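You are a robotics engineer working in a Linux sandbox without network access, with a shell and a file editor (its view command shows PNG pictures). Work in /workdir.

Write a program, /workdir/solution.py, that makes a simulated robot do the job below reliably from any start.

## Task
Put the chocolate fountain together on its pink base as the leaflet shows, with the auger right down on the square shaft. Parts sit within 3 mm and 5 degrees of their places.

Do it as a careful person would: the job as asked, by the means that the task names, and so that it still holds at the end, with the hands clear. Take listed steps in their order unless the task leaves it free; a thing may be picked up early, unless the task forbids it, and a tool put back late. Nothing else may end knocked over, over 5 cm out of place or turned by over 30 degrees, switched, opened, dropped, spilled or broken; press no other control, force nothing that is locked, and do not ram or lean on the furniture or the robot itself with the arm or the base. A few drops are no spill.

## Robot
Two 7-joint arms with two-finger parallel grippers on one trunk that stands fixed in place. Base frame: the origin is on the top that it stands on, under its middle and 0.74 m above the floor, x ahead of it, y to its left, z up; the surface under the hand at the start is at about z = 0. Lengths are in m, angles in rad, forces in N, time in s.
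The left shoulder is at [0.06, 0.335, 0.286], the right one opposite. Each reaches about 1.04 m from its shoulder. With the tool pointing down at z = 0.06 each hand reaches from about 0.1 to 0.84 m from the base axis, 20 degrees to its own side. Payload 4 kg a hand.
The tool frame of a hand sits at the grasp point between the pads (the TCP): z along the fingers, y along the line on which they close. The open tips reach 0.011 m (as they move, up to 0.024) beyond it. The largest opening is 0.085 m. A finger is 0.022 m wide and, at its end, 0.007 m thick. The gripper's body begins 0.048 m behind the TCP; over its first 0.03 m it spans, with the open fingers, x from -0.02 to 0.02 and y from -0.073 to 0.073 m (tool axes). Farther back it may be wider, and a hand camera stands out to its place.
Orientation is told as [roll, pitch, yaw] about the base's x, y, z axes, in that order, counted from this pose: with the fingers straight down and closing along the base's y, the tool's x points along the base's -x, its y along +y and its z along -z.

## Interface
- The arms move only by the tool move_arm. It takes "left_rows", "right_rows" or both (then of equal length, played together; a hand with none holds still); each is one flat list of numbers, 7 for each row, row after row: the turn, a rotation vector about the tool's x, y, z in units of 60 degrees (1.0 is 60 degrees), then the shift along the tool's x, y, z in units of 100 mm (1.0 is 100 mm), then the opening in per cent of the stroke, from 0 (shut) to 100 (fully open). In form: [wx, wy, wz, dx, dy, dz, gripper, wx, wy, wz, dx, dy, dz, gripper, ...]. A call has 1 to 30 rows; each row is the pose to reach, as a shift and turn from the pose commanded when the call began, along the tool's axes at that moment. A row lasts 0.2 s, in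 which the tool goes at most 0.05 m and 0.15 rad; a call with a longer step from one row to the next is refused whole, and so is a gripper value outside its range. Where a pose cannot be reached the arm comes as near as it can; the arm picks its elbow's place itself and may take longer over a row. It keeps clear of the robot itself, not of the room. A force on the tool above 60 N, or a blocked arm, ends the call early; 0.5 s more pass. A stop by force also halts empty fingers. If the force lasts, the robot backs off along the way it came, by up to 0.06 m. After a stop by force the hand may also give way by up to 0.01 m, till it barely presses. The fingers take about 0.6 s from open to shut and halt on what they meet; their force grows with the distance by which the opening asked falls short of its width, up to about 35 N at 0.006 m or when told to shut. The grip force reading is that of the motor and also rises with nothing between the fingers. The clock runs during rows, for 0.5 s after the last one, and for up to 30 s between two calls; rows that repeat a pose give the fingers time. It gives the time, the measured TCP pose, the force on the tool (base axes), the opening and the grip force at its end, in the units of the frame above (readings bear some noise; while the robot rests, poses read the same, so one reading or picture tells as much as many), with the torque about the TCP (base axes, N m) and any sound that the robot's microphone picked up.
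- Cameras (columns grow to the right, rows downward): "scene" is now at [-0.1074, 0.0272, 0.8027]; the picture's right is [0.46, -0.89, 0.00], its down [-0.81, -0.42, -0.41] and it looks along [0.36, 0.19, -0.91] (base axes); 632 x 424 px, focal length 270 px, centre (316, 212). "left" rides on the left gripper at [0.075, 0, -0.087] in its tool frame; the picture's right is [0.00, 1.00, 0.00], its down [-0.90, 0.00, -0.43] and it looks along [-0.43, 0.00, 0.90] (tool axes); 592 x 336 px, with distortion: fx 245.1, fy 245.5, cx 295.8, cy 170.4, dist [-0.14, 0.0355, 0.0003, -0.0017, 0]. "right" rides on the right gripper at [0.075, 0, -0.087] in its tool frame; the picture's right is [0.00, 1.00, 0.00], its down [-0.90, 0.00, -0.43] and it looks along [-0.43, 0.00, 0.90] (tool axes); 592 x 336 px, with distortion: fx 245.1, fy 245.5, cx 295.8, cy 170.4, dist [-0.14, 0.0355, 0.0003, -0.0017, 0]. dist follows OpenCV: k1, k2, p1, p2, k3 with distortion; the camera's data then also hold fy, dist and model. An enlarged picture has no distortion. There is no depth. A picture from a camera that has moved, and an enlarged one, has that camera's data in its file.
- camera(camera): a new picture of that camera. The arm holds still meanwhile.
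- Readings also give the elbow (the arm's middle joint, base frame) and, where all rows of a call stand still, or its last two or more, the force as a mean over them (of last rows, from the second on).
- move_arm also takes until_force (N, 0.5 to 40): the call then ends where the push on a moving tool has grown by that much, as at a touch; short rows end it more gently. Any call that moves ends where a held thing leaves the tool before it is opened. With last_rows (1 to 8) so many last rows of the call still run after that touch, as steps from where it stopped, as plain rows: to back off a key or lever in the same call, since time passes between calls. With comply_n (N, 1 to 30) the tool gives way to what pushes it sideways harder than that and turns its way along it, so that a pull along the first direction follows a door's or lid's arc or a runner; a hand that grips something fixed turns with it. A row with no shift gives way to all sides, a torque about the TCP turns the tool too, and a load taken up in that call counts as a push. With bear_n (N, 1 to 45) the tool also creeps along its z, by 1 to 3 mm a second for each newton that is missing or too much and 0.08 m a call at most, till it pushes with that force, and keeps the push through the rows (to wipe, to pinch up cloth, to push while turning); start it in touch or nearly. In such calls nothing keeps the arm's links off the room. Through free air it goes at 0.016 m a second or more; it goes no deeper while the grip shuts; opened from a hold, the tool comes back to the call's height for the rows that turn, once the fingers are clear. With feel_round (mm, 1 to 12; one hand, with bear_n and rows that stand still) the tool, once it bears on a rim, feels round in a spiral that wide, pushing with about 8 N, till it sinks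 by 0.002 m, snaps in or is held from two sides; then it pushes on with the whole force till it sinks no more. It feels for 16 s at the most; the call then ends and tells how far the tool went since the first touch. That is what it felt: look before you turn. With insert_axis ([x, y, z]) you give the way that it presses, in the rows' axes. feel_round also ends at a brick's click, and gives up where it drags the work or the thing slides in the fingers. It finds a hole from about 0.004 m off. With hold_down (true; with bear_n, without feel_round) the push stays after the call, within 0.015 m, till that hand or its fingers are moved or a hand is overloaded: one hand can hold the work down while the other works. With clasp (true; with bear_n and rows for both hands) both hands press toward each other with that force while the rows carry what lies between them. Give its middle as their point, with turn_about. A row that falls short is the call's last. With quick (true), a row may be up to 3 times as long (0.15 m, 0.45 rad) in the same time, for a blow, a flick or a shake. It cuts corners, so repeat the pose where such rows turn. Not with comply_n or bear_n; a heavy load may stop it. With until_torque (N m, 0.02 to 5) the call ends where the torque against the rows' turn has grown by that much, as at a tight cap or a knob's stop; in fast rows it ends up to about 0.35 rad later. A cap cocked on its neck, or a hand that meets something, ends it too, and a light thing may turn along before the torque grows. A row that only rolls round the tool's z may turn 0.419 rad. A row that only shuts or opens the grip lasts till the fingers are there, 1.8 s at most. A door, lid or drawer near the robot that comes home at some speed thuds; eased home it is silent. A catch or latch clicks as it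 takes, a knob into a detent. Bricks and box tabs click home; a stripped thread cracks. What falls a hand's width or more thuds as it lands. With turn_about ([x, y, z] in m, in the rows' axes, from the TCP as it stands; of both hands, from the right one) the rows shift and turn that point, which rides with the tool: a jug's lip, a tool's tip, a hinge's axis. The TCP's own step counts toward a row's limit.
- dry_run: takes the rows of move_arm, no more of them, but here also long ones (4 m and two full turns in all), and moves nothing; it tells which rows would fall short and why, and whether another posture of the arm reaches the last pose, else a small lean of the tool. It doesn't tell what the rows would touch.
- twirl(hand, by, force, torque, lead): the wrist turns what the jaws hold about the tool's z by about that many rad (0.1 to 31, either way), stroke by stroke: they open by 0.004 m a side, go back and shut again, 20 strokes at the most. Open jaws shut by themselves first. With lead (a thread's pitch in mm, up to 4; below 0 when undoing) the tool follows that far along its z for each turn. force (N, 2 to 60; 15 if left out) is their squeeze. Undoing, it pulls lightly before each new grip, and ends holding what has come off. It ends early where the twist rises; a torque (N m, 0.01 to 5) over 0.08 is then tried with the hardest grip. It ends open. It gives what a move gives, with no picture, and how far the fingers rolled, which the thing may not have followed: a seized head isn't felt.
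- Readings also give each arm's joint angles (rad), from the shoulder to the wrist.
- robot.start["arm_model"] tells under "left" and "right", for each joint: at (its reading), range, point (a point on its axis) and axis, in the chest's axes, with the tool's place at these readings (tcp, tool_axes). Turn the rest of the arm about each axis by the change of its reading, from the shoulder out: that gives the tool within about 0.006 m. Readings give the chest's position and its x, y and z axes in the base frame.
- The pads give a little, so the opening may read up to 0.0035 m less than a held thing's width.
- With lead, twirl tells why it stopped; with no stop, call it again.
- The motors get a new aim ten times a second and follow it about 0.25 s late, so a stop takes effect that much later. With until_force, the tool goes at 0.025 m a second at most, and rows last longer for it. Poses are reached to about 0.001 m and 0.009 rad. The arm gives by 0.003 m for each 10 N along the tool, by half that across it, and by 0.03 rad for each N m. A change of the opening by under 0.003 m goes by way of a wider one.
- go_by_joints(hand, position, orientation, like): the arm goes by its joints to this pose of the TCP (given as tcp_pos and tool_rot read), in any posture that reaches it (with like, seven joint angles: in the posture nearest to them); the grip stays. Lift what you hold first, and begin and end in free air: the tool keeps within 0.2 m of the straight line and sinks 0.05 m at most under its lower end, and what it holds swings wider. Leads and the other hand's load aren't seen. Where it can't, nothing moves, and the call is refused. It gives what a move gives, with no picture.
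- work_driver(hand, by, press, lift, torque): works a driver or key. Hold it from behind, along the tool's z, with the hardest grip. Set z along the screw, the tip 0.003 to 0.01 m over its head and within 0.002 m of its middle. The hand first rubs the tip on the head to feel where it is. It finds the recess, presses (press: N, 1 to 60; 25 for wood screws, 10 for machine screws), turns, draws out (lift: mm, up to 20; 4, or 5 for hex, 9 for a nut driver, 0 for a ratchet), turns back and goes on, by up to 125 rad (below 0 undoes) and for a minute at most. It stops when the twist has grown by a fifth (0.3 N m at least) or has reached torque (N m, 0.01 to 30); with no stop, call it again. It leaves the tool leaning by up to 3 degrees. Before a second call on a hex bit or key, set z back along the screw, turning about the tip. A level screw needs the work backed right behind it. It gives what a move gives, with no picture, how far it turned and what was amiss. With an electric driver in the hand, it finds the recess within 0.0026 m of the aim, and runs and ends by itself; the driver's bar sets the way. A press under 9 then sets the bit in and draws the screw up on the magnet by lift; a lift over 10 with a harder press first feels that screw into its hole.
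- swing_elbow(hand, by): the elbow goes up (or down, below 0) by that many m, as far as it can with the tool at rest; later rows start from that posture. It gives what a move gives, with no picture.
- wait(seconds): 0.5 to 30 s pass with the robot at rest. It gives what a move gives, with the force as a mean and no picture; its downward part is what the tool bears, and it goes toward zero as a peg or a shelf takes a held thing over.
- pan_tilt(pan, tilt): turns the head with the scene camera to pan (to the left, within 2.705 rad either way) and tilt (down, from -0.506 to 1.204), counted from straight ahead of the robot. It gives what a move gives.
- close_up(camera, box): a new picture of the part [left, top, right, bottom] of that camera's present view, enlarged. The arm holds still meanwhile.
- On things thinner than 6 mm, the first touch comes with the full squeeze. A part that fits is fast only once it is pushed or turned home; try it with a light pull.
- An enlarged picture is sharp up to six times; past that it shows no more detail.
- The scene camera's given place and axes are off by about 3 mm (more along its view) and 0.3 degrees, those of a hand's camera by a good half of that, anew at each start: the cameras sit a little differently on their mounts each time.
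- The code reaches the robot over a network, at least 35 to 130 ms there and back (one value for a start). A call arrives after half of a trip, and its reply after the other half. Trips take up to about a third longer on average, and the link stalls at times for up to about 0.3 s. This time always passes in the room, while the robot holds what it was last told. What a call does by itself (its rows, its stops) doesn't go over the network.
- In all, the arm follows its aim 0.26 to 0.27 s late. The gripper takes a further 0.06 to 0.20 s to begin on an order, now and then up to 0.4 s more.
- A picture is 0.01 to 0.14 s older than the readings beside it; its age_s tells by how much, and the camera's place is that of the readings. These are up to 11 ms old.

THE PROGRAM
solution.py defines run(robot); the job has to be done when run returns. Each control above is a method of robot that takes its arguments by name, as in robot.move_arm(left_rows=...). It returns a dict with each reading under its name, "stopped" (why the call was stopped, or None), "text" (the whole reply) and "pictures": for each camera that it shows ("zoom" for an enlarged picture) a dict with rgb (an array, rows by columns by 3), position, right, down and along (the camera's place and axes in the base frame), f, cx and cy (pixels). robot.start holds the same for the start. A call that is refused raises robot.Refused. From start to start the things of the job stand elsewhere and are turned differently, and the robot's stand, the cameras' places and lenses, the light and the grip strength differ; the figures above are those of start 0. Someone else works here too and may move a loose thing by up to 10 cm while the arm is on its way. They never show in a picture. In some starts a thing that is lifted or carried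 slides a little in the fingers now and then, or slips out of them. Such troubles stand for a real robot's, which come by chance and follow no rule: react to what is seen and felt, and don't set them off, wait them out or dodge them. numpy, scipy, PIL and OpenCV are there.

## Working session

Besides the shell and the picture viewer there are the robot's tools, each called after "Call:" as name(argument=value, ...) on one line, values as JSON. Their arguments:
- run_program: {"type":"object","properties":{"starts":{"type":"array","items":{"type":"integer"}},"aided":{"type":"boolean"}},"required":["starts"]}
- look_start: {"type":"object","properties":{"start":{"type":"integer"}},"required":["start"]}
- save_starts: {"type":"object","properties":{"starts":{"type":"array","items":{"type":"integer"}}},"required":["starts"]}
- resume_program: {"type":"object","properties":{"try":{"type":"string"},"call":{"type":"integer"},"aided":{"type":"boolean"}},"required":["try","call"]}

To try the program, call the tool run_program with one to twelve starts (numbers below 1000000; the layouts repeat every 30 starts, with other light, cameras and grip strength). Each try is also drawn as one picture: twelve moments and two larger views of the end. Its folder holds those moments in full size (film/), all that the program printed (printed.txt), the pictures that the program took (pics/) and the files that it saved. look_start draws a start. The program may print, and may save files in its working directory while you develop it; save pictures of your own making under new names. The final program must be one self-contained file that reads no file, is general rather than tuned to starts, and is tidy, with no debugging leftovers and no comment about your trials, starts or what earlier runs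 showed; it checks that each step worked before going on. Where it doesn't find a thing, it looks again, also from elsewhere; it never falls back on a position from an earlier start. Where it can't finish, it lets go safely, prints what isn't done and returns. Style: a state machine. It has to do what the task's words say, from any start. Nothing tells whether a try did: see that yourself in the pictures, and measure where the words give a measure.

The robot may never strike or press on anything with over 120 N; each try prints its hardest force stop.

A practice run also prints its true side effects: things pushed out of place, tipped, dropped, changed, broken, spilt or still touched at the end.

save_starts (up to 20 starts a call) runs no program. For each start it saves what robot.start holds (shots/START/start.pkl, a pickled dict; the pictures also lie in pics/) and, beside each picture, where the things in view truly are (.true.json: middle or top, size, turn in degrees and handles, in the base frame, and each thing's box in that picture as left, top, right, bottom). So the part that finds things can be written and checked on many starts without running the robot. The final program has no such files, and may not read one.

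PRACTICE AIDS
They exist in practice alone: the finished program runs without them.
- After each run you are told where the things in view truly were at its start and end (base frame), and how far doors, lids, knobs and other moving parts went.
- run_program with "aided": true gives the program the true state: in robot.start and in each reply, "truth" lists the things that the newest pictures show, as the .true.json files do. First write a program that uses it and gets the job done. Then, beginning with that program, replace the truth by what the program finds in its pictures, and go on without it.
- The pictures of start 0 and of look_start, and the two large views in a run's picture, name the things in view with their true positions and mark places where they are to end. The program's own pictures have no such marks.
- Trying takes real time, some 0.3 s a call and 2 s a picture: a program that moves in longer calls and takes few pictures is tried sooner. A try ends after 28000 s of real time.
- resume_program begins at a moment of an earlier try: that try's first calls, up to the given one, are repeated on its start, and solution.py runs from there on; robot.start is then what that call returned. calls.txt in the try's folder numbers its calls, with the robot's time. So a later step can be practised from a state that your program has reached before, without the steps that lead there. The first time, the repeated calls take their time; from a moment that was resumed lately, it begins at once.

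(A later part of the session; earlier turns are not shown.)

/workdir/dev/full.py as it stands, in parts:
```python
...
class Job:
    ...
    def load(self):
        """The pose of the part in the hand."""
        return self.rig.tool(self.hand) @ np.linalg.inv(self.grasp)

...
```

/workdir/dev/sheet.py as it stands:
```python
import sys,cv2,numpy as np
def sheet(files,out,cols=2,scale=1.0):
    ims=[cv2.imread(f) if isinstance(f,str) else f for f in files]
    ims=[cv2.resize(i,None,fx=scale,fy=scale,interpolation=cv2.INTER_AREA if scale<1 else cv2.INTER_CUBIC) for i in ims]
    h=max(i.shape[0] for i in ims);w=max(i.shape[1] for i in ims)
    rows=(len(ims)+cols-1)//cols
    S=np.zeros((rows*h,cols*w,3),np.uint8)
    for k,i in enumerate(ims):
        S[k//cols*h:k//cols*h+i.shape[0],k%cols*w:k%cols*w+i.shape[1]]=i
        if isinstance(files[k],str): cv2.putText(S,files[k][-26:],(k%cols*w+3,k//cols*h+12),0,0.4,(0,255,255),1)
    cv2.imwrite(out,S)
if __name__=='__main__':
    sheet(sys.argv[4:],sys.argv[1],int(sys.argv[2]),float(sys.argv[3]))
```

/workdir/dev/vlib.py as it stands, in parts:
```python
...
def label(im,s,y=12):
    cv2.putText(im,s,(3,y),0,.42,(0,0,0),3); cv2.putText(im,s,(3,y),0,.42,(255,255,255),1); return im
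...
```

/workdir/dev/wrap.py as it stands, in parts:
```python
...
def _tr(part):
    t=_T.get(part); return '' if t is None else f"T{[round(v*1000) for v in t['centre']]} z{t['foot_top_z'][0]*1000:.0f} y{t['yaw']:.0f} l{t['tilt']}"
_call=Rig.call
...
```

```bash
cd /workdir && cat dev/data.py dev/vlib.py dev/show.py dev/ed.py; ls runs | tail -30; ls runs/024_start7
```

```text
# ================= drop data
_POS={0: [0.402, 0.513, 0.335], 1: [0.459, 0.292, 0.271], 2: [0.462, 0.444, 0.296], 3: [0.519, 0.367, 0.317], 4: [0.543, -0.03, 0.288], 5: [0.459, -0.026, 0.37], 6: [0.461, 0.288, 0.308], 7: [0.429, 0.166, 0.334], 8: [0.373, 0.569, 0.333], 9: [0.368, 0.078, 0.346], 10: [0.456, 0.06, 0.362], 11: [0.399, 0.23, 0.304], 12: [0.541, 0.053, 0.308], 13: [0.456, 0.063, 0.37], 14: [0.396, 0.233, 0.354], 15: [0.49, 0.383, 0.31], 16: [0.455, 0.549, 0.331], 17: [0.41, 0.209, 0.275], 18: [0.458, -0.043, 0.37], 19: [0.448, 0.105, 0.286]}
_K={0: 1, 1: 1, 2: 2, 3: 3, 4: 2, 5: 4, 6: 6, 7: 1, 8: 3, 9: 5, 10: 2, 12: 0}
_rows=Rig.rows; _S['open']=None; _DROPS=[]
def _rw(s,hand,poses):
    o=_rows(s,hand,poses)
    if _S['open'] is not None:
        t=np.reshape(o[hand+'_rows'],(-1,7)); t[_S['open']:,6]=min(100,(s.opening(hand)+.03)/STROKE*100); o={hand+'_rows':t.ravel().tolist()}
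    return o
Rig.rows=_rw
def inject(job,tools,share):
    rig,hand=job.rig,job.hand; rows=[rig.tool(hand)]
    for pose in tools:
        d,a=offset(rows[-1],pose); n=max(1,int(np.ceil(max(d/.02,a/.12)))); rows+=list(blend(rows[-1],pose,np.arange(1,n+1)/n))
    rows=rows[1:]; k=max(3,min(len(rows)-1,int(share*len(rows)))); first=max(0,k-8)
    if first: rig.play(hand,rows[:first])
    _S['open']=k-first
    try: rig.play(hand,(rows+[rows[-1]]*3)[first:k+3])
    finally: _S['open']=None
    rig.grips[hand]=min(100,rig.opening(hand)/STROKE*100)
    log('   INJECT',job.step.part.name,k,len(rows),_p(rows[k]@np.linalg.inv(job.grasp)))
    return rows[k]@np.linalg.inv(job.grasp)
def _pack(p): d=p.data; return dict(jpg=cv2.imencode('.png',d['rgb'])[1],data={k:v for k,v in d.items() if k!='rgb'},mount=p.m,now={k:v for k,v in _S['job'].rig.now.items() if k not in('pictures','truth','text')})
_Job=Job
class Job(_Job):
    built=None
    def __init__(s,robot):
        _Job.__init__(s,robot); st=min(_POS,key=lambda k:np.linalg.norm(np.subtract(_POS[k],robot.start['left_tcp_pos']))); s.k=_K[st]; s.seed=st
    @property
    def stack(s): return s.built or PARTS[:s.done+1]
    @property
    def anchor(s): return s.built[:2][-1] if s.built else _Job.anchor.fget(s)
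    def gauge(s): return s.approach if s.built else _Job.gauge(s)
    def bring(s):
        if s.done<s.k: return _Job.bring(s)
        s.built=s.stack; rng=np.random.default_rng(s.seed*10+s.done); part=s.step.part; rig=s.rig; hand=s.hand
        F=s.planner.delivery(hand,s.plan.errand,s.grasp)
        at=inject(s,F@s.grasp,rng.uniform(.8,1) if rng.random()<.6 else rng.uniform(.3,.85))
        rig.call('wait',seconds=2.); rig.follow(hand,[shifted(rig.tool(hand),.08*UP)]); del s.room.poses[part]
        for h in HANDS: s.park(h)
        D=dict(part=part.name,at=at,stack=[p.name for p in s.built],room={p.name:T for p,T in s.room.poses.items()},leaflet=s.room.leaflet,ends=s.room.ends,far=s.room.far,hands=[],zooms=[]); _DROPS.append(D)
        D['whole']=_pack(rig.picture('scene')); c=at[:3,3]*(1,1,0)
        box=lambda c,r,h: c+np.array([(x,y,z) for x in(-r,r) for y in(-r,r) for z in(0,h)])
        D['zooms'].append(_pack(rig.zoom('scene',box(c,.25,.15))))
        t=D['truth']=_T[part]; c=np.array(t['centre']); log('   FELL',part.name,t)
        if c[2]>-.05:
            D['zooms'].append(_pack(rig.zoom('scene',box(c-.05*UP,.09,.1)))); seen=[]
            for ranges in ((.3,.4),(.2,.26),(.2,.26)):
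                h=HANDS[int(c[1]<0)]; joints,eyes,costs=s.planner.views(h,c,ranges,(0,45))
                if seen[1:]: costs-=8*np.linalg.norm(eyes[:,:3,3]-seen[-1],axis=1)
                best=[i for i in np.argsort(costs)[:60] if s.room.hides(c+.02*UP+polar(.02,np.arange(6.),0),eyes[i,:3,3]).mean()<.3]
                if any(s.go(h,joints[i]) for i in best[:3]):
                    p=rig.zoom(h,box(c-.03*UP,.2 if not seen else max(part.radius,part.height/2)+.015,.06)); seen.append(p.eye); D['hands'].append(dict(_pack(p),camera=h))
            D['truth']=_T[part]; D['all']={p.name:t for p,t in _T.items()}
        pickle.dump(_DROPS,open('drops.pkl','wb'))
        s.room.poses[part]=frame(c*(1,1,0)+UP*max(0,c[2]-part.height/2) if c[2]>-.05 else (2,0,0)); s.attempts=0; s.done+=1
        if len(s.built)<4 and s.done==3: s.done=6
        if len(_DROPS)>=4: s.done=8
        return s.prepare
import sys,pickle,time,json,glob
sys.path.insert(0,'/workdir/dev')
from full import *
from sheet import sheet
np.set_printoptions(precision=3,suppress=True,linewidth=170)
NAMES={'fountain base':BASE,'fountain basin':BASIN,'fountain auger':AUGER,'fountain tower':TOWER,'large fountain tier':LARGE,'middle fountain tier':MIDDLE,'small fountain tier':SMALL,'fountain crown':CROWN,'auger stabiliser':STABILISER}
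def nothing(p,e): return np.zeros(len(p),bool)
def tpose(t): return upright(t['centre'][0],t['centre'][1],0,t['yaw']*DEG)
def draw(pic,part,pose,S=2,size=None,step=1.5*MM,fit=None,dots=True,gamma=1):
    pts,ways,rib=part.edges(carry(np.linalg.inv(pose),pic.eye[None])[0],step)
    px=pic.project(carry(pose,pts))
    lo=px.min(0)-8; hi=px.max(0)+8
    if size: S=size/(hi-lo).max()
    M=np.array([[S,0,-lo[0]*S],[0,S,-lo[1]*S]])
    im=cv2.warpAffine(np.ascontiguousarray(pic.rgb[:,:,::-1]),M,tuple(((hi-lo)*S).astype(int).tolist()),flags=cv2.INTER_CUBIC)
    if gamma!=1: im=(255*(im/255.)**(1/gamma)).astype(np.uint8)
    if dots:
        for p,r in zip((px-lo)*S,rib): cv2.circle(im,tuple((p*16).astype(int).tolist()),10,(0,255,255) if r else (0,0,255),-1,cv2.LINE_AA,4)
    return im
def label(im,s,y=12):
    cv2.putText(im,s,(3,y),0,.42,(0,0,0),3); cv2.putText(im,s,(3,y),0,.42,(255,255,255),1); return im
_init=Picture.__init__
def _keep(s,d,m): _init(s,d,m); s.rgb=d['rgb']
Picture.__init__=_keep
def layout(s):
    T={}
    for c in ('left','right','scene'):
        for t in json.load(open(f'/workdir/shots/{s}/pics/000_{c}.true.json'))['things']:
            if t['centre'][0]<.8: T[t['name']]=t
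    return T
def emulate(L,box):
    W=L['whole']; l,t,r,b=box; k=632/(r-l); H=round((b-t)*k); out=np.zeros((H,632,3),np.uint8)
    for T in L['tiles']:
        m=T['f']/W['f']; s=k/m; rgb=T['rgb']
        if s<.9: rgb=cv2.GaussianBlur(rgb,(0,0),.55/s)
        ox=(W['cx']-l)*k-T['cx']*s+(s-1)/2; oy=(W['cy']-t)*k-T['cy']*s+(s-1)/2
        M=np.array([[s,0,ox],[0,s,oy]]); im=cv2.warpAffine(rgb,M,(632,H),borderMode=cv2.BORDER_REPLICATE)
        mask=cv2.warpAffine(np.ones(rgb.shape[:2],np.uint8)*255,M,(632,H))>60; out[mask]=im[mask]
    return dict(W,rgb=out,f=W['f']*k,cx=(W['cx']-l)*k,cy=(W['cy']-t)*k)
class Replay:
    def __init__(s,L): s.L=L; s.start=dict(L['now'],arm_model=L['start']['arm_model'],pictures=dict(L['start']['pictures'],scene=L['whole'])); s.n=0
    def close_up(s,camera,box): s.n+=1; return {'pictures':{'zoom':emulate(s.L,box)}}
    def camera(s,camera): return {'pictures':{'scene':s.L['whole']}}
BYNAME={p.name:p for p in PARTS}
def loadlog(d):
    L=pickle.load(open(d if d.endswith('pkl') else glob.glob(f'/workdir/runs/{d}/log.pkl')[0],'rb')); return L
def pic_of(e):
    return Picture(dict(e['data'],rgb=cv2.imdecode(e['jpg'],1)),e['mount'])
class Still:
    def __init__(s,L,e): s.start=dict(L['start'],**e['now']); s.e=e
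    def close_up(s,camera,box): return {'pictures':{'zoom':dict(s.e['data'],rgb=cv2.imdecode(s.e['jpg'],1))}}
def eyes_of(L,e):
    r=Still(L,e); now=r.start; r.start=L['start']; rig=Rig(r); rig.now.update(now); rig.mounts[e['camera']]=e['mount']
    room=Room(); room.leaflet=e['leaflet']; room.poses={BYNAME[n]:T for n,T in e['room'].items()}; return Eyes(rig,room)
def show(L,ks,size=400,out='/workdir/pics/a.png',cols=3,dots=True):
    ims=[]
    for k in ks:
        e=L['pics'][k]; ims.append(label(draw(pic_of(e),BYNAME[e['part']],e['pose'],size=size,gamma=1.3,dots=dots),f"{k} {e['tag']} {e['part']} {e['match']:.2f}"))
    sheet(ims,out,cols)
from vlib import *
L=loadlog(sys.argv[1]); show(L,[int(v) for v in sys.argv[4:]],int(sys.argv[2]),cols=int(sys.argv[3]))
def sub(p,*pairs):
    p='/workdir/src/'+p; s=open(p).read()
    for a,b in pairs:
        assert s.count(a)==1,(p,a,s.count(a)); s=s.replace(a,b)
    open(p,'w').write(s)
def cut(p,a,b,new=''):
    p='/workdir/src/'+p; s=open(p).read(); i=s.index(a); j=s.index(b,i) if b else len(s); open(p,'w').write(s[:i]+new+s[j:])
021_start3
021_start5
021_start6
021_start7
021_start8
021_start9
022_start0
022_start1
022_start10
022_start12
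022_start2
022_start3
022_start4
022_start5
022_start6
022_start7
022_start8
022_start9
023_start12
024_start0
024_start1
024_start10
024_start2
024_start3
024_start4
024_start5
024_start6
024_start7
024_start8
024_start9
calls.txt
film
film.png
log.pkl
log.txt
pics
printed.txt
solution.py
```

```bash
cd /workdir && grep -n "" runs/024_start7/log.txt | sed -n 30,100p | cut -c1-220
```

```text
30:#43 t127 cpu51 approach basin right
31:   [18] standing right basin m0.88 c1.00 r0.57 dz0.6 [220.06 240.09   0.11] y-1 l0.0 T[220, 240, 18] z0 y90 l0
32:   [19] standing right basin m0.82 c0.94 r0.58 dz0.5 [220.21 239.76   0.12] y1 l0.0 T[220, 240, 18] z0 y90 l0
33:#53 t157 cpu55 take basin right
34:   #54 move_arm right t159 F[-0.2 -0.3  0.3] M[ 0.06 -0.08 -0.01] o59.0 [219.86 239.76   0.32] y1 l0.1 
35:#54 t159 cpu55 bring basin right
36:   nominal [266.72  39.84  96.52] y25 l0.4 mid [266.79  39.93 114.42] T[266, 40, 114] z95 y114 l0 o59.0
37:#55 t167 cpu56 align basin right
38:   [20] standing scene base NONE m0.18 c0.71 r0.10 dz0.0 [277.29  37.93   2.8 ] y107 l0.0 T[267, 40, 42] z0 y-71 l0
39:   [21] standing scene base m0.37 c0.79 r0.12 dz-2.6 [248.06  38.11  -0.06] y150 l0.0 T[267, 40, 42] z0 y-71 l0
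40:   [22] held right basin m0.59 c0.76 r0.39 dz0.1 [266.57  39.7   96.53] y24 l0.4 T[266, 40, 115] z96 y114 l0
41:#63 t176 cpu60 insert basin right
42:   #64 move_arm right t179 F[-0.4 -0.2 -1.8] M[0.03 0.02 0.01] o59.0 [247.63  38.3   84.93] y24 l0.4 ["stopped in row 9 (right hand): TOUCH"]
43:   #65 move_arm right t181 F[-0.1  0.4 -1.4] M[0.01 0.   0.  ] o59.0 [248.17  37.74  88.23] y24 l0.4 
44:   #66 move_arm right t183 F[-1.  -0.1 -2.6] M[-0.01 -0.02 -0.01] o59.0 [247.82  37.92  84.93] y24 l0.4 ["stopped in row 6 (right hand): TOUCH"]
45:   #67 move_arm right t184 F[-1.3  0.1 -0.5] M[0.01 0.01 0.03] o59.0 [247.82  38.72  88.13] y24 l0.4 
46:   #68 move_arm right t184 F[ 0.6  0.1 -1.5] M[0.03 0.01 0.02] o59.0 [249.87  37.54  88.73] y24 l0.4 
47:   #69 move_arm right t186 F[-0.5 -0.3 -2.3] M[ 0.    0.04 -0.01] o59.0 [250.13  36.9   85.03] y24 l0.4 ["stopped in row 7 (right hand): TOUCH"]
48:   #70 move_arm right t188 F[-0.5 -0.2 -1.8] M[ 0.   -0.04 -0.04] o59.0 [249.53  36.8   87.63] y24 l0.4 
49:   #71 move_arm right t188 F[ 0.2 -0.1 -2. ] M[-0.02  0.    0.  ] o59.0 [249.08  39.72  88.73] y24 l0.3 
50:   #72 move_arm right t190 F[ 0.7  0.7 -2. ] M[-0.02  0.02  0.03] o59.0 [249.32  39.52  84.83] y24 l0.4 ["stopped in row 6 (right hand): TOUCH"]
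51:   #73 move_arm right t191 F[ 0.2  0.4 -0.7] M[-0.01 -0.02 -0.01] o59.0 [248.62  40.22  87.73] y24 l0.4 
52:   #74 move_arm right t192 F[-0.1 -0.1 -2.7] M[ 0.03 -0.03  0.02] o59.0 [247.67  39.34  88.83] y24 l0.4 
53:   #75 move_arm right t194 F[ 0.6  0.5 -1.6] M[-0.03 -0.02 -0.01] o59.0 [248.12  38.32  84.73] y24 l0.4 ["stopped in row 6 (right hand): TOUCH"]
54:   #76 move_arm right t195 F[ 0.8  0.  -0.8] M[ 0.   -0.01  0.04] o59.0 [247.87  38.44  88.33] y24 l0.4 
55:   #77 move_arm right t196 F[ 0.3 -0.3 -1.9] M[ 0.03  0.01 -0.02] o59.0 [246.87  38.54  88.73] y24 l0.4 
56:   #78 move_arm right t198 F[ 0.  -0.2 -2.1] M[ 0.03  0.   -0.01] o59.0 [247.22  38.52  84.83] y24 l0.4 ["stopped in row 6 (right hand): TOUCH"]
57:   #79 move_arm right t199 F[ 0.1  0.3 -1.3] M[-0.01  0.   -0.02] o59.0 [247.17  39.24  88.13] y24 l0.4 
58:   #80 move_arm right t200 F[ 0.1 -0.7 -1.7] M[-0.01 -0.01 -0.03] o59.0 [247.27  37.44  89.03] y24 l0.4 
59:   #81 move_arm right t200 F[ 0.4 -0.5 -2.1] M[0.   0.02 0.  ] o59.0 [246.57  35.84  88.93] y24 l0.4 
60:   #82 move_arm right t201 F[-0.3 -1.2 -2. ] M[0.   0.01 0.  ] o59.0 [247.82  37.02  89.13] y24 l0.4 
61:   #83 move_arm right t203 F[-0.4  0.2 -2.2] M[-0.02  0.   -0.02] o59.0 [247.62  37.02  84.73] y24 l0.4 ["stopped in row 7 (right hand): TOUCH"]
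62:   #84 move_arm right t204 F[ 0.4 -0.1 -1.8] M[-0.02  0.    0.02] o59.0 [248.77  36.95  88.33] y24 l0.4 
63:   #85 move_arm right t206 F[ 0.6  0.  -1.9] M[-0.03 -0.04 -0.02] o59.0 [248.53  37.1   84.63] y24 l0.4 ["stopped in row 7 (right hand): TOUCH"]
64:   #86 move_arm right t207 F[-0.1 -0.7 -1.4] M[0.02 0.   0.01] o59.0 [248.48  36.92  89.03] y24 l0.3 
65:   #87 move_arm right t208 F[ 0.6  0.  -1.5] M[ 0.02 -0.01  0.02] o59.0 [251.13  37.7   88.53] y24 l0.4 
66:   #88 move_arm right t210 F[ 0.8  0.  -1.5] M[-0.01  0.01  0.03] o59.0 [251.33  37.7   84.93] y24 l0.4 ["stopped in row 6 (right hand): TOUCH"]
67:   #89 move_arm right t211 F[-0.3  0.1 -1.5] M[-0.02  0.   -0.01] o59.0 [251.28  38.02  88.43] y24 l0.3 
68:   #90 move_arm right t212 F[-0.4 -0.1 -2. ] M[ 0.    0.01 -0.03] o59.0 [250.18  39.92  88.93] y24 l0.3 
69:   #91 move_arm right t214 F[ 0.1  0.3 -1.8] M[ 0.02  0.05 -0.01] o59.0 [250.62  39.62  84.53] y24 l0.4 ["stopped in row 7 (right hand): TOUCH"]
70:   #92 move_arm right t215 F[-0.7 -0.1 -1.4] M[-0.03  0.01  0.  ] o59.0 [251.27  39.84  87.73] y24 l0.4 
71:   #93 move_arm right t216 F[ 0.3  0.1 -2.3] M[-0.01 -0.03  0.01] o59.0 [249.59  40.5   87.33] y24 l0.3 
72:   #94 move_arm right t217 F[-1.4  0.5 -1.3] M[ 0.02 -0.01 -0.01] o59.0 [248.47  40.54  87.63] y24 l0.4 
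73:   #95 move_arm right t219 F[ 0.6  0.2 -1.9] M[0.02 0.03 0.01] o59.0 [248.02  40.52  84.63] y24 l0.4 ["stopped in row 6 (right hand): TOUCH"]
74:   #96 move_arm right t220 F[-0.4 -0.5 -1.6] M[-0.02  0.04 -0.01] o59.0 [247.77  40.64  88.13] y24 l0.4 
75:   #97 move_arm right t220 F[ 0.3  0.4 -1.3] M[ 0.   -0.01  0.04] o59.0 [246.87  40.44  88.43] y24 l0.4 
76:   #98 move_arm right t222 F[-0.5 -0.2 -2. ] M[0.03 0.   0.  ] o59.0 [246.37  40.44  84.73] y24 l0.4 ["stopped in row 7 (right hand): TOUCH"]
77:   #99 move_arm right t223 F[-0.4  0.4 -2.3] M[0.02 0.01 0.02] o59.0 [247.14  41.08  88.03] y24 l0.3 
78:   #100 move_arm right t224 F[ 0.8 -0.6 -2.5] M[0.   0.   0.02] o59.0 [245.17  40.14  89.23] y24 l0.4 
79:   #101 move_arm right t226 F[ 0.2 -0.3 -2.2] M[0. 0. 0.] o59.0 [245.42  40.32  84.53] y24 l0.4 ["stopped in row 7 (right hand): TOUCH"]
80:   #102 move_arm right t227 F[ 0.7 -1.  -2.7] M[0.   0.   0.01] o59.0 [245.08  39.92  88.83] y24 l0.3 
81:   #103 move_arm right t228 F[ 0.2  0.2 -1.2] M[0.02 0.02 0.01] o59.0 [245.28  38.02  88.33] y24 l0.3 
82:   #104 move_arm right t230 F[ 0.1  0.2 -2.7] M[-0.03  0.    0.02] o59.0 [245.53  37.9   84.43] y24 l0.4 ["stopped in row 7 (right hand): TOUCH"]
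83:   #105 move_arm right t231 F[ 0.1  0.3 -2. ] M[-0.01 -0.01 -0.01] o59.0 [244.78  38.12  88.03] y24 l0.3 
84:   #106 move_arm right t232 F[ 0.4  0.4 -0.8] M[-0.02 -0.04  0.03] o59.0 [245.78  35.92  88.33] y24 l0.3 
85:   #107 move_arm right t234 F[-0.4 -0.1 -0.8] M[ 0.01 -0.01  0.03] o59.0 [246.23  35.9   84.63] y24 l0.4 ["stopped in row 6 (right hand): TOUCH"]
86:   #108 move_arm right t235 F[ 1.2  0.1 -1.4] M[ 0.02  0.   -0.01] o59.0 [246.73  35.9   89.23] y24 l0.4 
87:   #109 move_arm right t236 F[ 0.2 -0.2 -2.8] M[-0.02 -0.02 -0.03] o59.0 [246.78  34.92  88.73] y24 l0.3 
88:   #110 move_arm right t238 F[-0.3  0.8 -1.4] M[-0.01  0.    0.02] o59.0 [246.43  34.8   84.33] y24 l0.4 ["stopped in row 7 (right hand): TOUCH"]
89:   #111 move_arm right t239 F[-1.1  0.5 -2.1] M[ 0.01 -0.01 -0.02] o59.0 [246.47  34.74  87.73] y24 l0.4 
90:   #112 move_arm right t240 F[-1.3  1.1 -2.7] M[-0.03  0.   -0.02] o59.0 [249.93  36.2   87.23] y24 l0.4 
91:   #113 move_arm right t240 F[-0.8 -0.3 -1.2] M[0.01 0.   0.02] o59.0 [249.17  35.34  87.73] y24 l0.4 
92:   #114 move_arm right t242 F[ 0.   0.4 -2.1] M[0.   0.03 0.05] o59.0 [248.63  35.2   84.53] y24 l0.4 ["stopped in row 5 (right hand): TOUCH"]
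93:   #115 move_arm right t243 F[-0.9  0.3 -1.6] M[ 0.01  0.02 -0.02] o59.0 [248.68  35.12  87.93] y24 l0.3 
94:   #116 move_arm right t244 F[ 0.3 -0.3 -1.7] M[ 0.03 -0.06  0.  ] o59.0 [251.08  36.32  88.63] y24 l0.3 
95:   #117 move_arm right t246 F[ 0.4  0.6 -2.4] M[0.   0.04 0.02] o59.0 [250.83  36.2   84.63] y24 l0.4 ["stopped in row 6 (right hand): TOUCH"]
96:   #118 move_arm right t247 F[ 0.4  0.1 -2.1] M[ 0.   -0.04  0.  ] o59.0 [250.98  36.12  88.63] y24 l0.3 
97:END 118 calls 29 pics cpu 60.60104063
```

```bash
cd /workdir && for f in runs/02[0-4]_start*/log.txt; do n=$(grep -c "left the tool\|Dropped" $f); if [ $n -gt 0 ]; then echo "== $f"; grep -B2 -m1 "left the tool\|Traceback" $f | cut -c1-230; fi; done; grep -H "MOVED" runs/02[0-4]_start*/log.txt | cut -c1-150 | head -40
```

```text
== runs/021_start1/log.txt
   #81 move_arm left t204 F[-0.2 -0.2 -0.4] M[0.01 0.02 0.01] o26.5 [344.53 542.33   0.02] y-126 l0.0 
#81 t204 cpu58 bring auger left
   #82 move_arm left t212 F[0.  0.8 0.5] M[-0.05 -0.03  0.01] o0.1 [399.13 332.64 201.02] y-165 l0.1 ['heard: thud', 'stopped in row 30 (left hand): the held thing left the tool; the commanded pose is now the measured one']
== runs/021_start5/log.txt
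   #148 move_arm left t347 F[-0.3  0.1  0.1] M[ 0.03  0.03 -0.01] o35.1 [143.34 403.37  -0.48] y71 l0.0 
#148 t347 cpu83 bring tower left
   #149 move_arm left t350 F[ 0.2 -0.3 -1. ] M[0.02 0.01 0.03] o0.0 [142.72 403.49  74.32] y71 l0.2 ['stopped in row 8 (left hand): the held thing left the tool; the commanded pose is now the measured one']
== runs/021_start8/log.txt
   #152 move_arm left t374 F[ 0.6 -1.   0.4] M[0.01 0.05 0.  ] o51.4 [ 57.1  172.77   0.26] y0 l0.4 
#152 t374 cpu96 bring large tier left
   #153 move_arm left t377 F[-0.2  0.1 -0.1] M[0.01 0.01 0.01] o0.1 [ 57.14 173.05 102.44] y0 l0.7 ['stopped in row 10 (left hand): the held thing left the tool; the commanded pose is now the measured one']
== runs/021_start9/log.txt
   #118 move_arm right t306 F[-0.3 -0.7  0.6] M[0.02 0.04 0.01] o35.6 [215.61 342.13  -0.13] y146 l0.2 
#118 t306 cpu73 bring tower right
   #119 move_arm right t313 F[-0.1 -1.   0.6] M[ 0.    0.02 -0.02] o0.1 [229.63  57.2   65.08] y-171 l0.4 ['stopped in row 29 (right hand): the held thing left the tool; the commanded pose is now the measured one']
== runs/024_start1/log.txt
   #102 move_arm left t263 F[ 0.2 -1.3  0. ] M[ 0.    0.01 -0.03] o35.1 [406.98 506.65  -0.08] y107 l0.1 
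   REFUSED move_arm 
Traceback (most recent call last):
== runs/024_start5/log.txt
#163 t392 cpu112 bring tower right
   REFUSED move_arm 
Traceback (most recent call last):
== runs/024_start9/log.txt
#78 t212 cpu72 bring auger right
   REFUSED move_arm 
Traceback (most recent call last):
runs/020_start0/log.txt:   !! MOVED base [0.147, 0.201, 0.042] -> [0.201, 0.184, 0.042] 0
runs/020_start0/log.txt:   !! MOVED base [0.203, 0.183, 0.042] -> [0.21, 0.181, 0.042] 0
runs/021_start2/log.txt:   !! MOVED base [0.243, 0.269, 0.042] -> [0.186, 0.242, 0.042] 0
runs/021_start5/log.txt:   !! MOVED base [0.175, -0.168, 0.042] -> [0.237, -0.199, 0.042] 0
runs/021_start6/log.txt:   !! MOVED base [0.276, 0.145, 0.042] -> [0.195, 0.183, 0.042] 0
runs/022_start1/log.txt:   !! MOVED base [0.303, 0.123, 0.042] -> [0.334, 0.039, 0.042] 0
runs/024_start10/log.txt:   !! MOVED auger [0.213, -0.056, 0.152] -> [0.147, -0.153, 0.088] 118
runs/024_start10/log.txt:   !! MOVED auger [0.147, -0.153, 0.088] -> [0.142, -0.125, 0.013] 90
runs/024_start2/log.txt:   !! MOVED auger [0.243, 0.269, 0.152] -> [0.258, 0.156, 0.013] 90
runs/024_start2/log.txt:   !! MOVED stabiliser [0.414, -0.232, 0.017] -> [0.345, -0.271, 0.017] 0
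runs/024_start3/log.txt:   !! MOVED basin [0.346, 0.211, 0.018] -> [0.327, 0.232, 0.018] 0
runs/024_start3/log.txt:   !! MOVED basin [0.327, 0.232, 0.018] -> [0.306, 0.256, 0.018] 0
runs/024_start8/log.txt:   !! MOVED base [0.263, 0.202, 0.042] -> [0.211, 0.195, 0.042] 0
```

```bash
cd /workdir && grep -v "move_arm" runs/024_start8/log.txt | tail -32 | cut -c1-200; tail -12 runs/024_start9/calls.txt | cut -c1-250
```

```text
   nominal [211.31 193.    96.73] y6 l0.3 mid [211.42 193.46 179.73] T[212, 192, 180] z97 y62 l1 o26.4
#114 t304 cpu98 align auger left
   [42] standing scene basin m0.73 c0.93 r0.46 dz1.4 [211.32 193.74  56.47] y69 l0.0 T[212, 195, 74] z56 y-111 l0
   [43] held left auger m0.48 c0.98 r0.48 dz0.5 [211.4  190.88  96.75] y36 l0.3 T[212, 192, 180] z97 y62 l0
#119 t311 cpu101 insert auger left
#126 t323 cpu101 release auger left
#128 t327 cpu101 verify auger left
   [44] standing left auger m0.77 c1.00 r0.80 dz2.2 [210.8  193.6   69.44] y66 l0.0 T[211, 195, 152] z69 y94 l0
#129 t327 cpu103 prepare tower left
   plan left cost 3.15 tilt 6
#130 t327 cpu105 gauge tower left
   [45] standing left basin m0.73 c0.89 r0.68 dz1.1 [211.34 193.82  56.46] y70 l0.0 T[212, 195, 74] z56 y-111 l0
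#131 t327 cpu107 approach tower left
   [46] standing left tower m0.77 c1.00 r0.21 dz0.2 [125.39 626.98  -0.04] y18 l0.0 T[126, 628, 78] z0 y126 l0
   [47] standing left tower m0.74 c1.00 r0.38 dz0.4 [125.57 626.9   -0.03] y57 l0.0 T[126, 628, 78] z0 y126 l0
#140 t360 cpu111 take tower left
#141 t362 cpu111 bring tower left
   nominal [211.3  195.11 247.98] y-23 l0.4 mid [210.9  194.66 325.48] T[211, 194, 325] z247 y47 l1 o35.9
#143 t375 cpu112 align tower left
   [48] standing scene basin m0.77 c0.89 r0.55 dz1.4 [211.34 193.82  56.49] y69 l0.0 T[212, 195, 74] z56 y-111 l0
   [49] held left tower m0.55 c0.95 r0.38 dz0.1 [210.87 194.02 247.97] y34 l0.4 T[211, 195, 325] z247 y46 l1
#146 t381 cpu117 insert tower left
#157 t420 cpu117 release tower left
#159 t424 cpu117 verify tower left
   [50] standing left tower m0.78 c0.97 r0.53 dz0.5 [212.53 194.16  59.71] y38 l0.0 T[213, 196, 138] z60 y46 l0
#160 t424 cpu119 prepare large tier left
#161 t424 cpu119 prepare large tier left
#162 t424 cpu120 prepare large tier left
#163 t424 cpu121 prepare large tier left
#164 t424 cpu122 prepare large tier left
#165 t424 cpu123 prepare large tier left
END 166 calls 69 pics cpu 122.84543614100001
69 187.2 s close_up
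70 192.8 s close_up
71 195.9 s move_arm
72 200.5 s go_by_joints
73 200.6 s close_up
74 203.8 s move_arm
75 206.2 s move_arm
76 206.3 s close_up
77 210.6 s move_arm
78 212.1 s move_arm
79 220.4 s move_arm
80 224.7 s move_arm
```

```bash
cd /workdir/dev && cat sheet.py && cat > d1.py <<'E'
from vlib import *
def drops():
    out=[]
    for f in sorted(glob.glob('/workdir/runs/*/drops.pkl')):
        for k,D in enumerate(pickle.load(open(f,'rb'))): D['id']=f.split('/')[-2].replace('_start','s')+f'.{k}'; out.append(D)
    return out
if __name__=='__main__':
    ims=[]
    for i,D in enumerate(drops()):
        t=D['truth']; print(i,D['id'],D['part'],len(D['stack']),(D['at'][:3,3]*1000).round(),t['centre'],t['tilt'],t['yaw'],len(D['hands']))
        if len(D['zooms'])>1 and (t['tilt']>5 or t['foot_top_z'][0]>.01):
            im=cv2.imdecode(D['zooms'][1]['jpg'],1)[:,:,::-1]; ims.append(label(cv2.resize(im[:,104:528],(300,300),interpolation=cv2.INTER_AREA),f"{i} {D['part']} {t['tilt']}"))
    sheet(ims,'/workdir/pics/a.png',5)
E
python d1.py
```

```text
import sys,cv2,numpy as np
def sheet(files,out,cols=2,scale=1.0):
    ims=[cv2.imread(f) if isinstance(f,str) else f for f in files]
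    ims=[cv2.resize(i,None,fx=scale,fy=scale,interpolation=cv2.INTER_AREA if scale<1 else cv2.INTER_CUBIC) for i in ims]
    h=max(i.shape[0] for i in ims);w=max(i.shape[1] for i in ims)
    rows=(len(ims)+cols-1)//cols
    S=np.zeros((rows*h,cols*w,3),np.uint8)
    for k,i in enumerate(ims):
        S[k//cols*h:k//cols*h+i.shape[0],k%cols*w:k%cols*w+i.shape[1]]=i
        if isinstance(files[k],str): cv2.putText(S,files[k][-26:],(k%cols*w+3,k//cols*h+12),0,0.4,(0,255,255),1)
    cv2.imwrite(out,S)
if __name__=='__main__':
    sheet(sys.argv[4:],sys.argv[1],int(sys.argv[2]),float(sys.argv[3]))
0 023s12.0 basin 1 [264.  78.  95.] [0.266, 0.085, 0.018] 0 89.0 1
1 023s12.1 auger 1 [124.  94.  35.] [0.025, 0.128, 0.013] 90 -105.0 1
2 023s12.2 tower 1 [399.  52.  60.] [0.604, 0.514, 0.02] 93 -99.0 1
3 023s12.3 crown 1 [ 242. -106.  249.] [0.243, -0.106, 0.07] 0 -74.0 3
4 024s0.0 auger 2 [146. 200. 100.] [0.321, 0.324, 0.013] 90 -56.0 1
5 024s0.1 tower 2 [181. 212. 249.] [0.3, 0.256, 0.026] 90 -67.0 1
6 024s0.2 crown 2 [182. 257. 249.] [0.159, 0.215, 0.08] 167 153.0 3
7 024s0.3 stabiliser 2 [208. 174. 249.] [0.176, 0.17, 0.073] 114 79.0 3
8 024s1.0 auger 2 [348. 185. 100.] [0.399, 0.281, 0.013] 90 152.0 1
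9 024s10.0 tower 3 [236.  -7. 249.] [0.176, -0.052, 0.105] 83 -17.0 3
10 024s10.1 crown 3 [305. 190.  35.] [0.306, 0.208, 0.014] 0 74.0 1
11 024s10.2 stabiliser 3 [321. -42. 249.] [0.346, -0.168, 0.013] 114 -101.0 1
12 024s2.0 tower 3 [271. 321. 249.] [0.213, 0.262, 0.104] 83 165.0 3
13 024s2.1 crown 3 [322. 311. 249.] [0.369, 0.34, 0.014] 180 -115.0 1
14 024s2.2 stabiliser 3 [457.  34.  35.] [0.459, 0.025, 0.017] 0 76.0 1
15 024s3.0 large tier 4 [173. 144. 249.] [0.213, 0.14, 0.111] 111 -85.0 3
16 024s3.1 middle tier 4 [164. 150. 249.] [0.149, 0.153, 0.201] 35 49.0 3
17 024s4.0 tower 3 [376. 219.  35.] [0.378, 0.231, 0.078] 0 -116.0 3
18 024s4.1 crown 3 [220. 235.  35.] [0.214, 0.246, 0.014] 0 97.0 1
19 024s4.2 stabiliser 3 [119. -88. 202.] [0.118, -0.112, 0.017] 0 78.0 1
20 024s6.0 crown 7 [375. 300.  96.] [0.39, 0.405, 0.014] 180 -88.0 1
21 024s6.1 stabiliser 7 [350.  59. 242.] [0.352, 0.058, 0.017] 0 95.0 1
```

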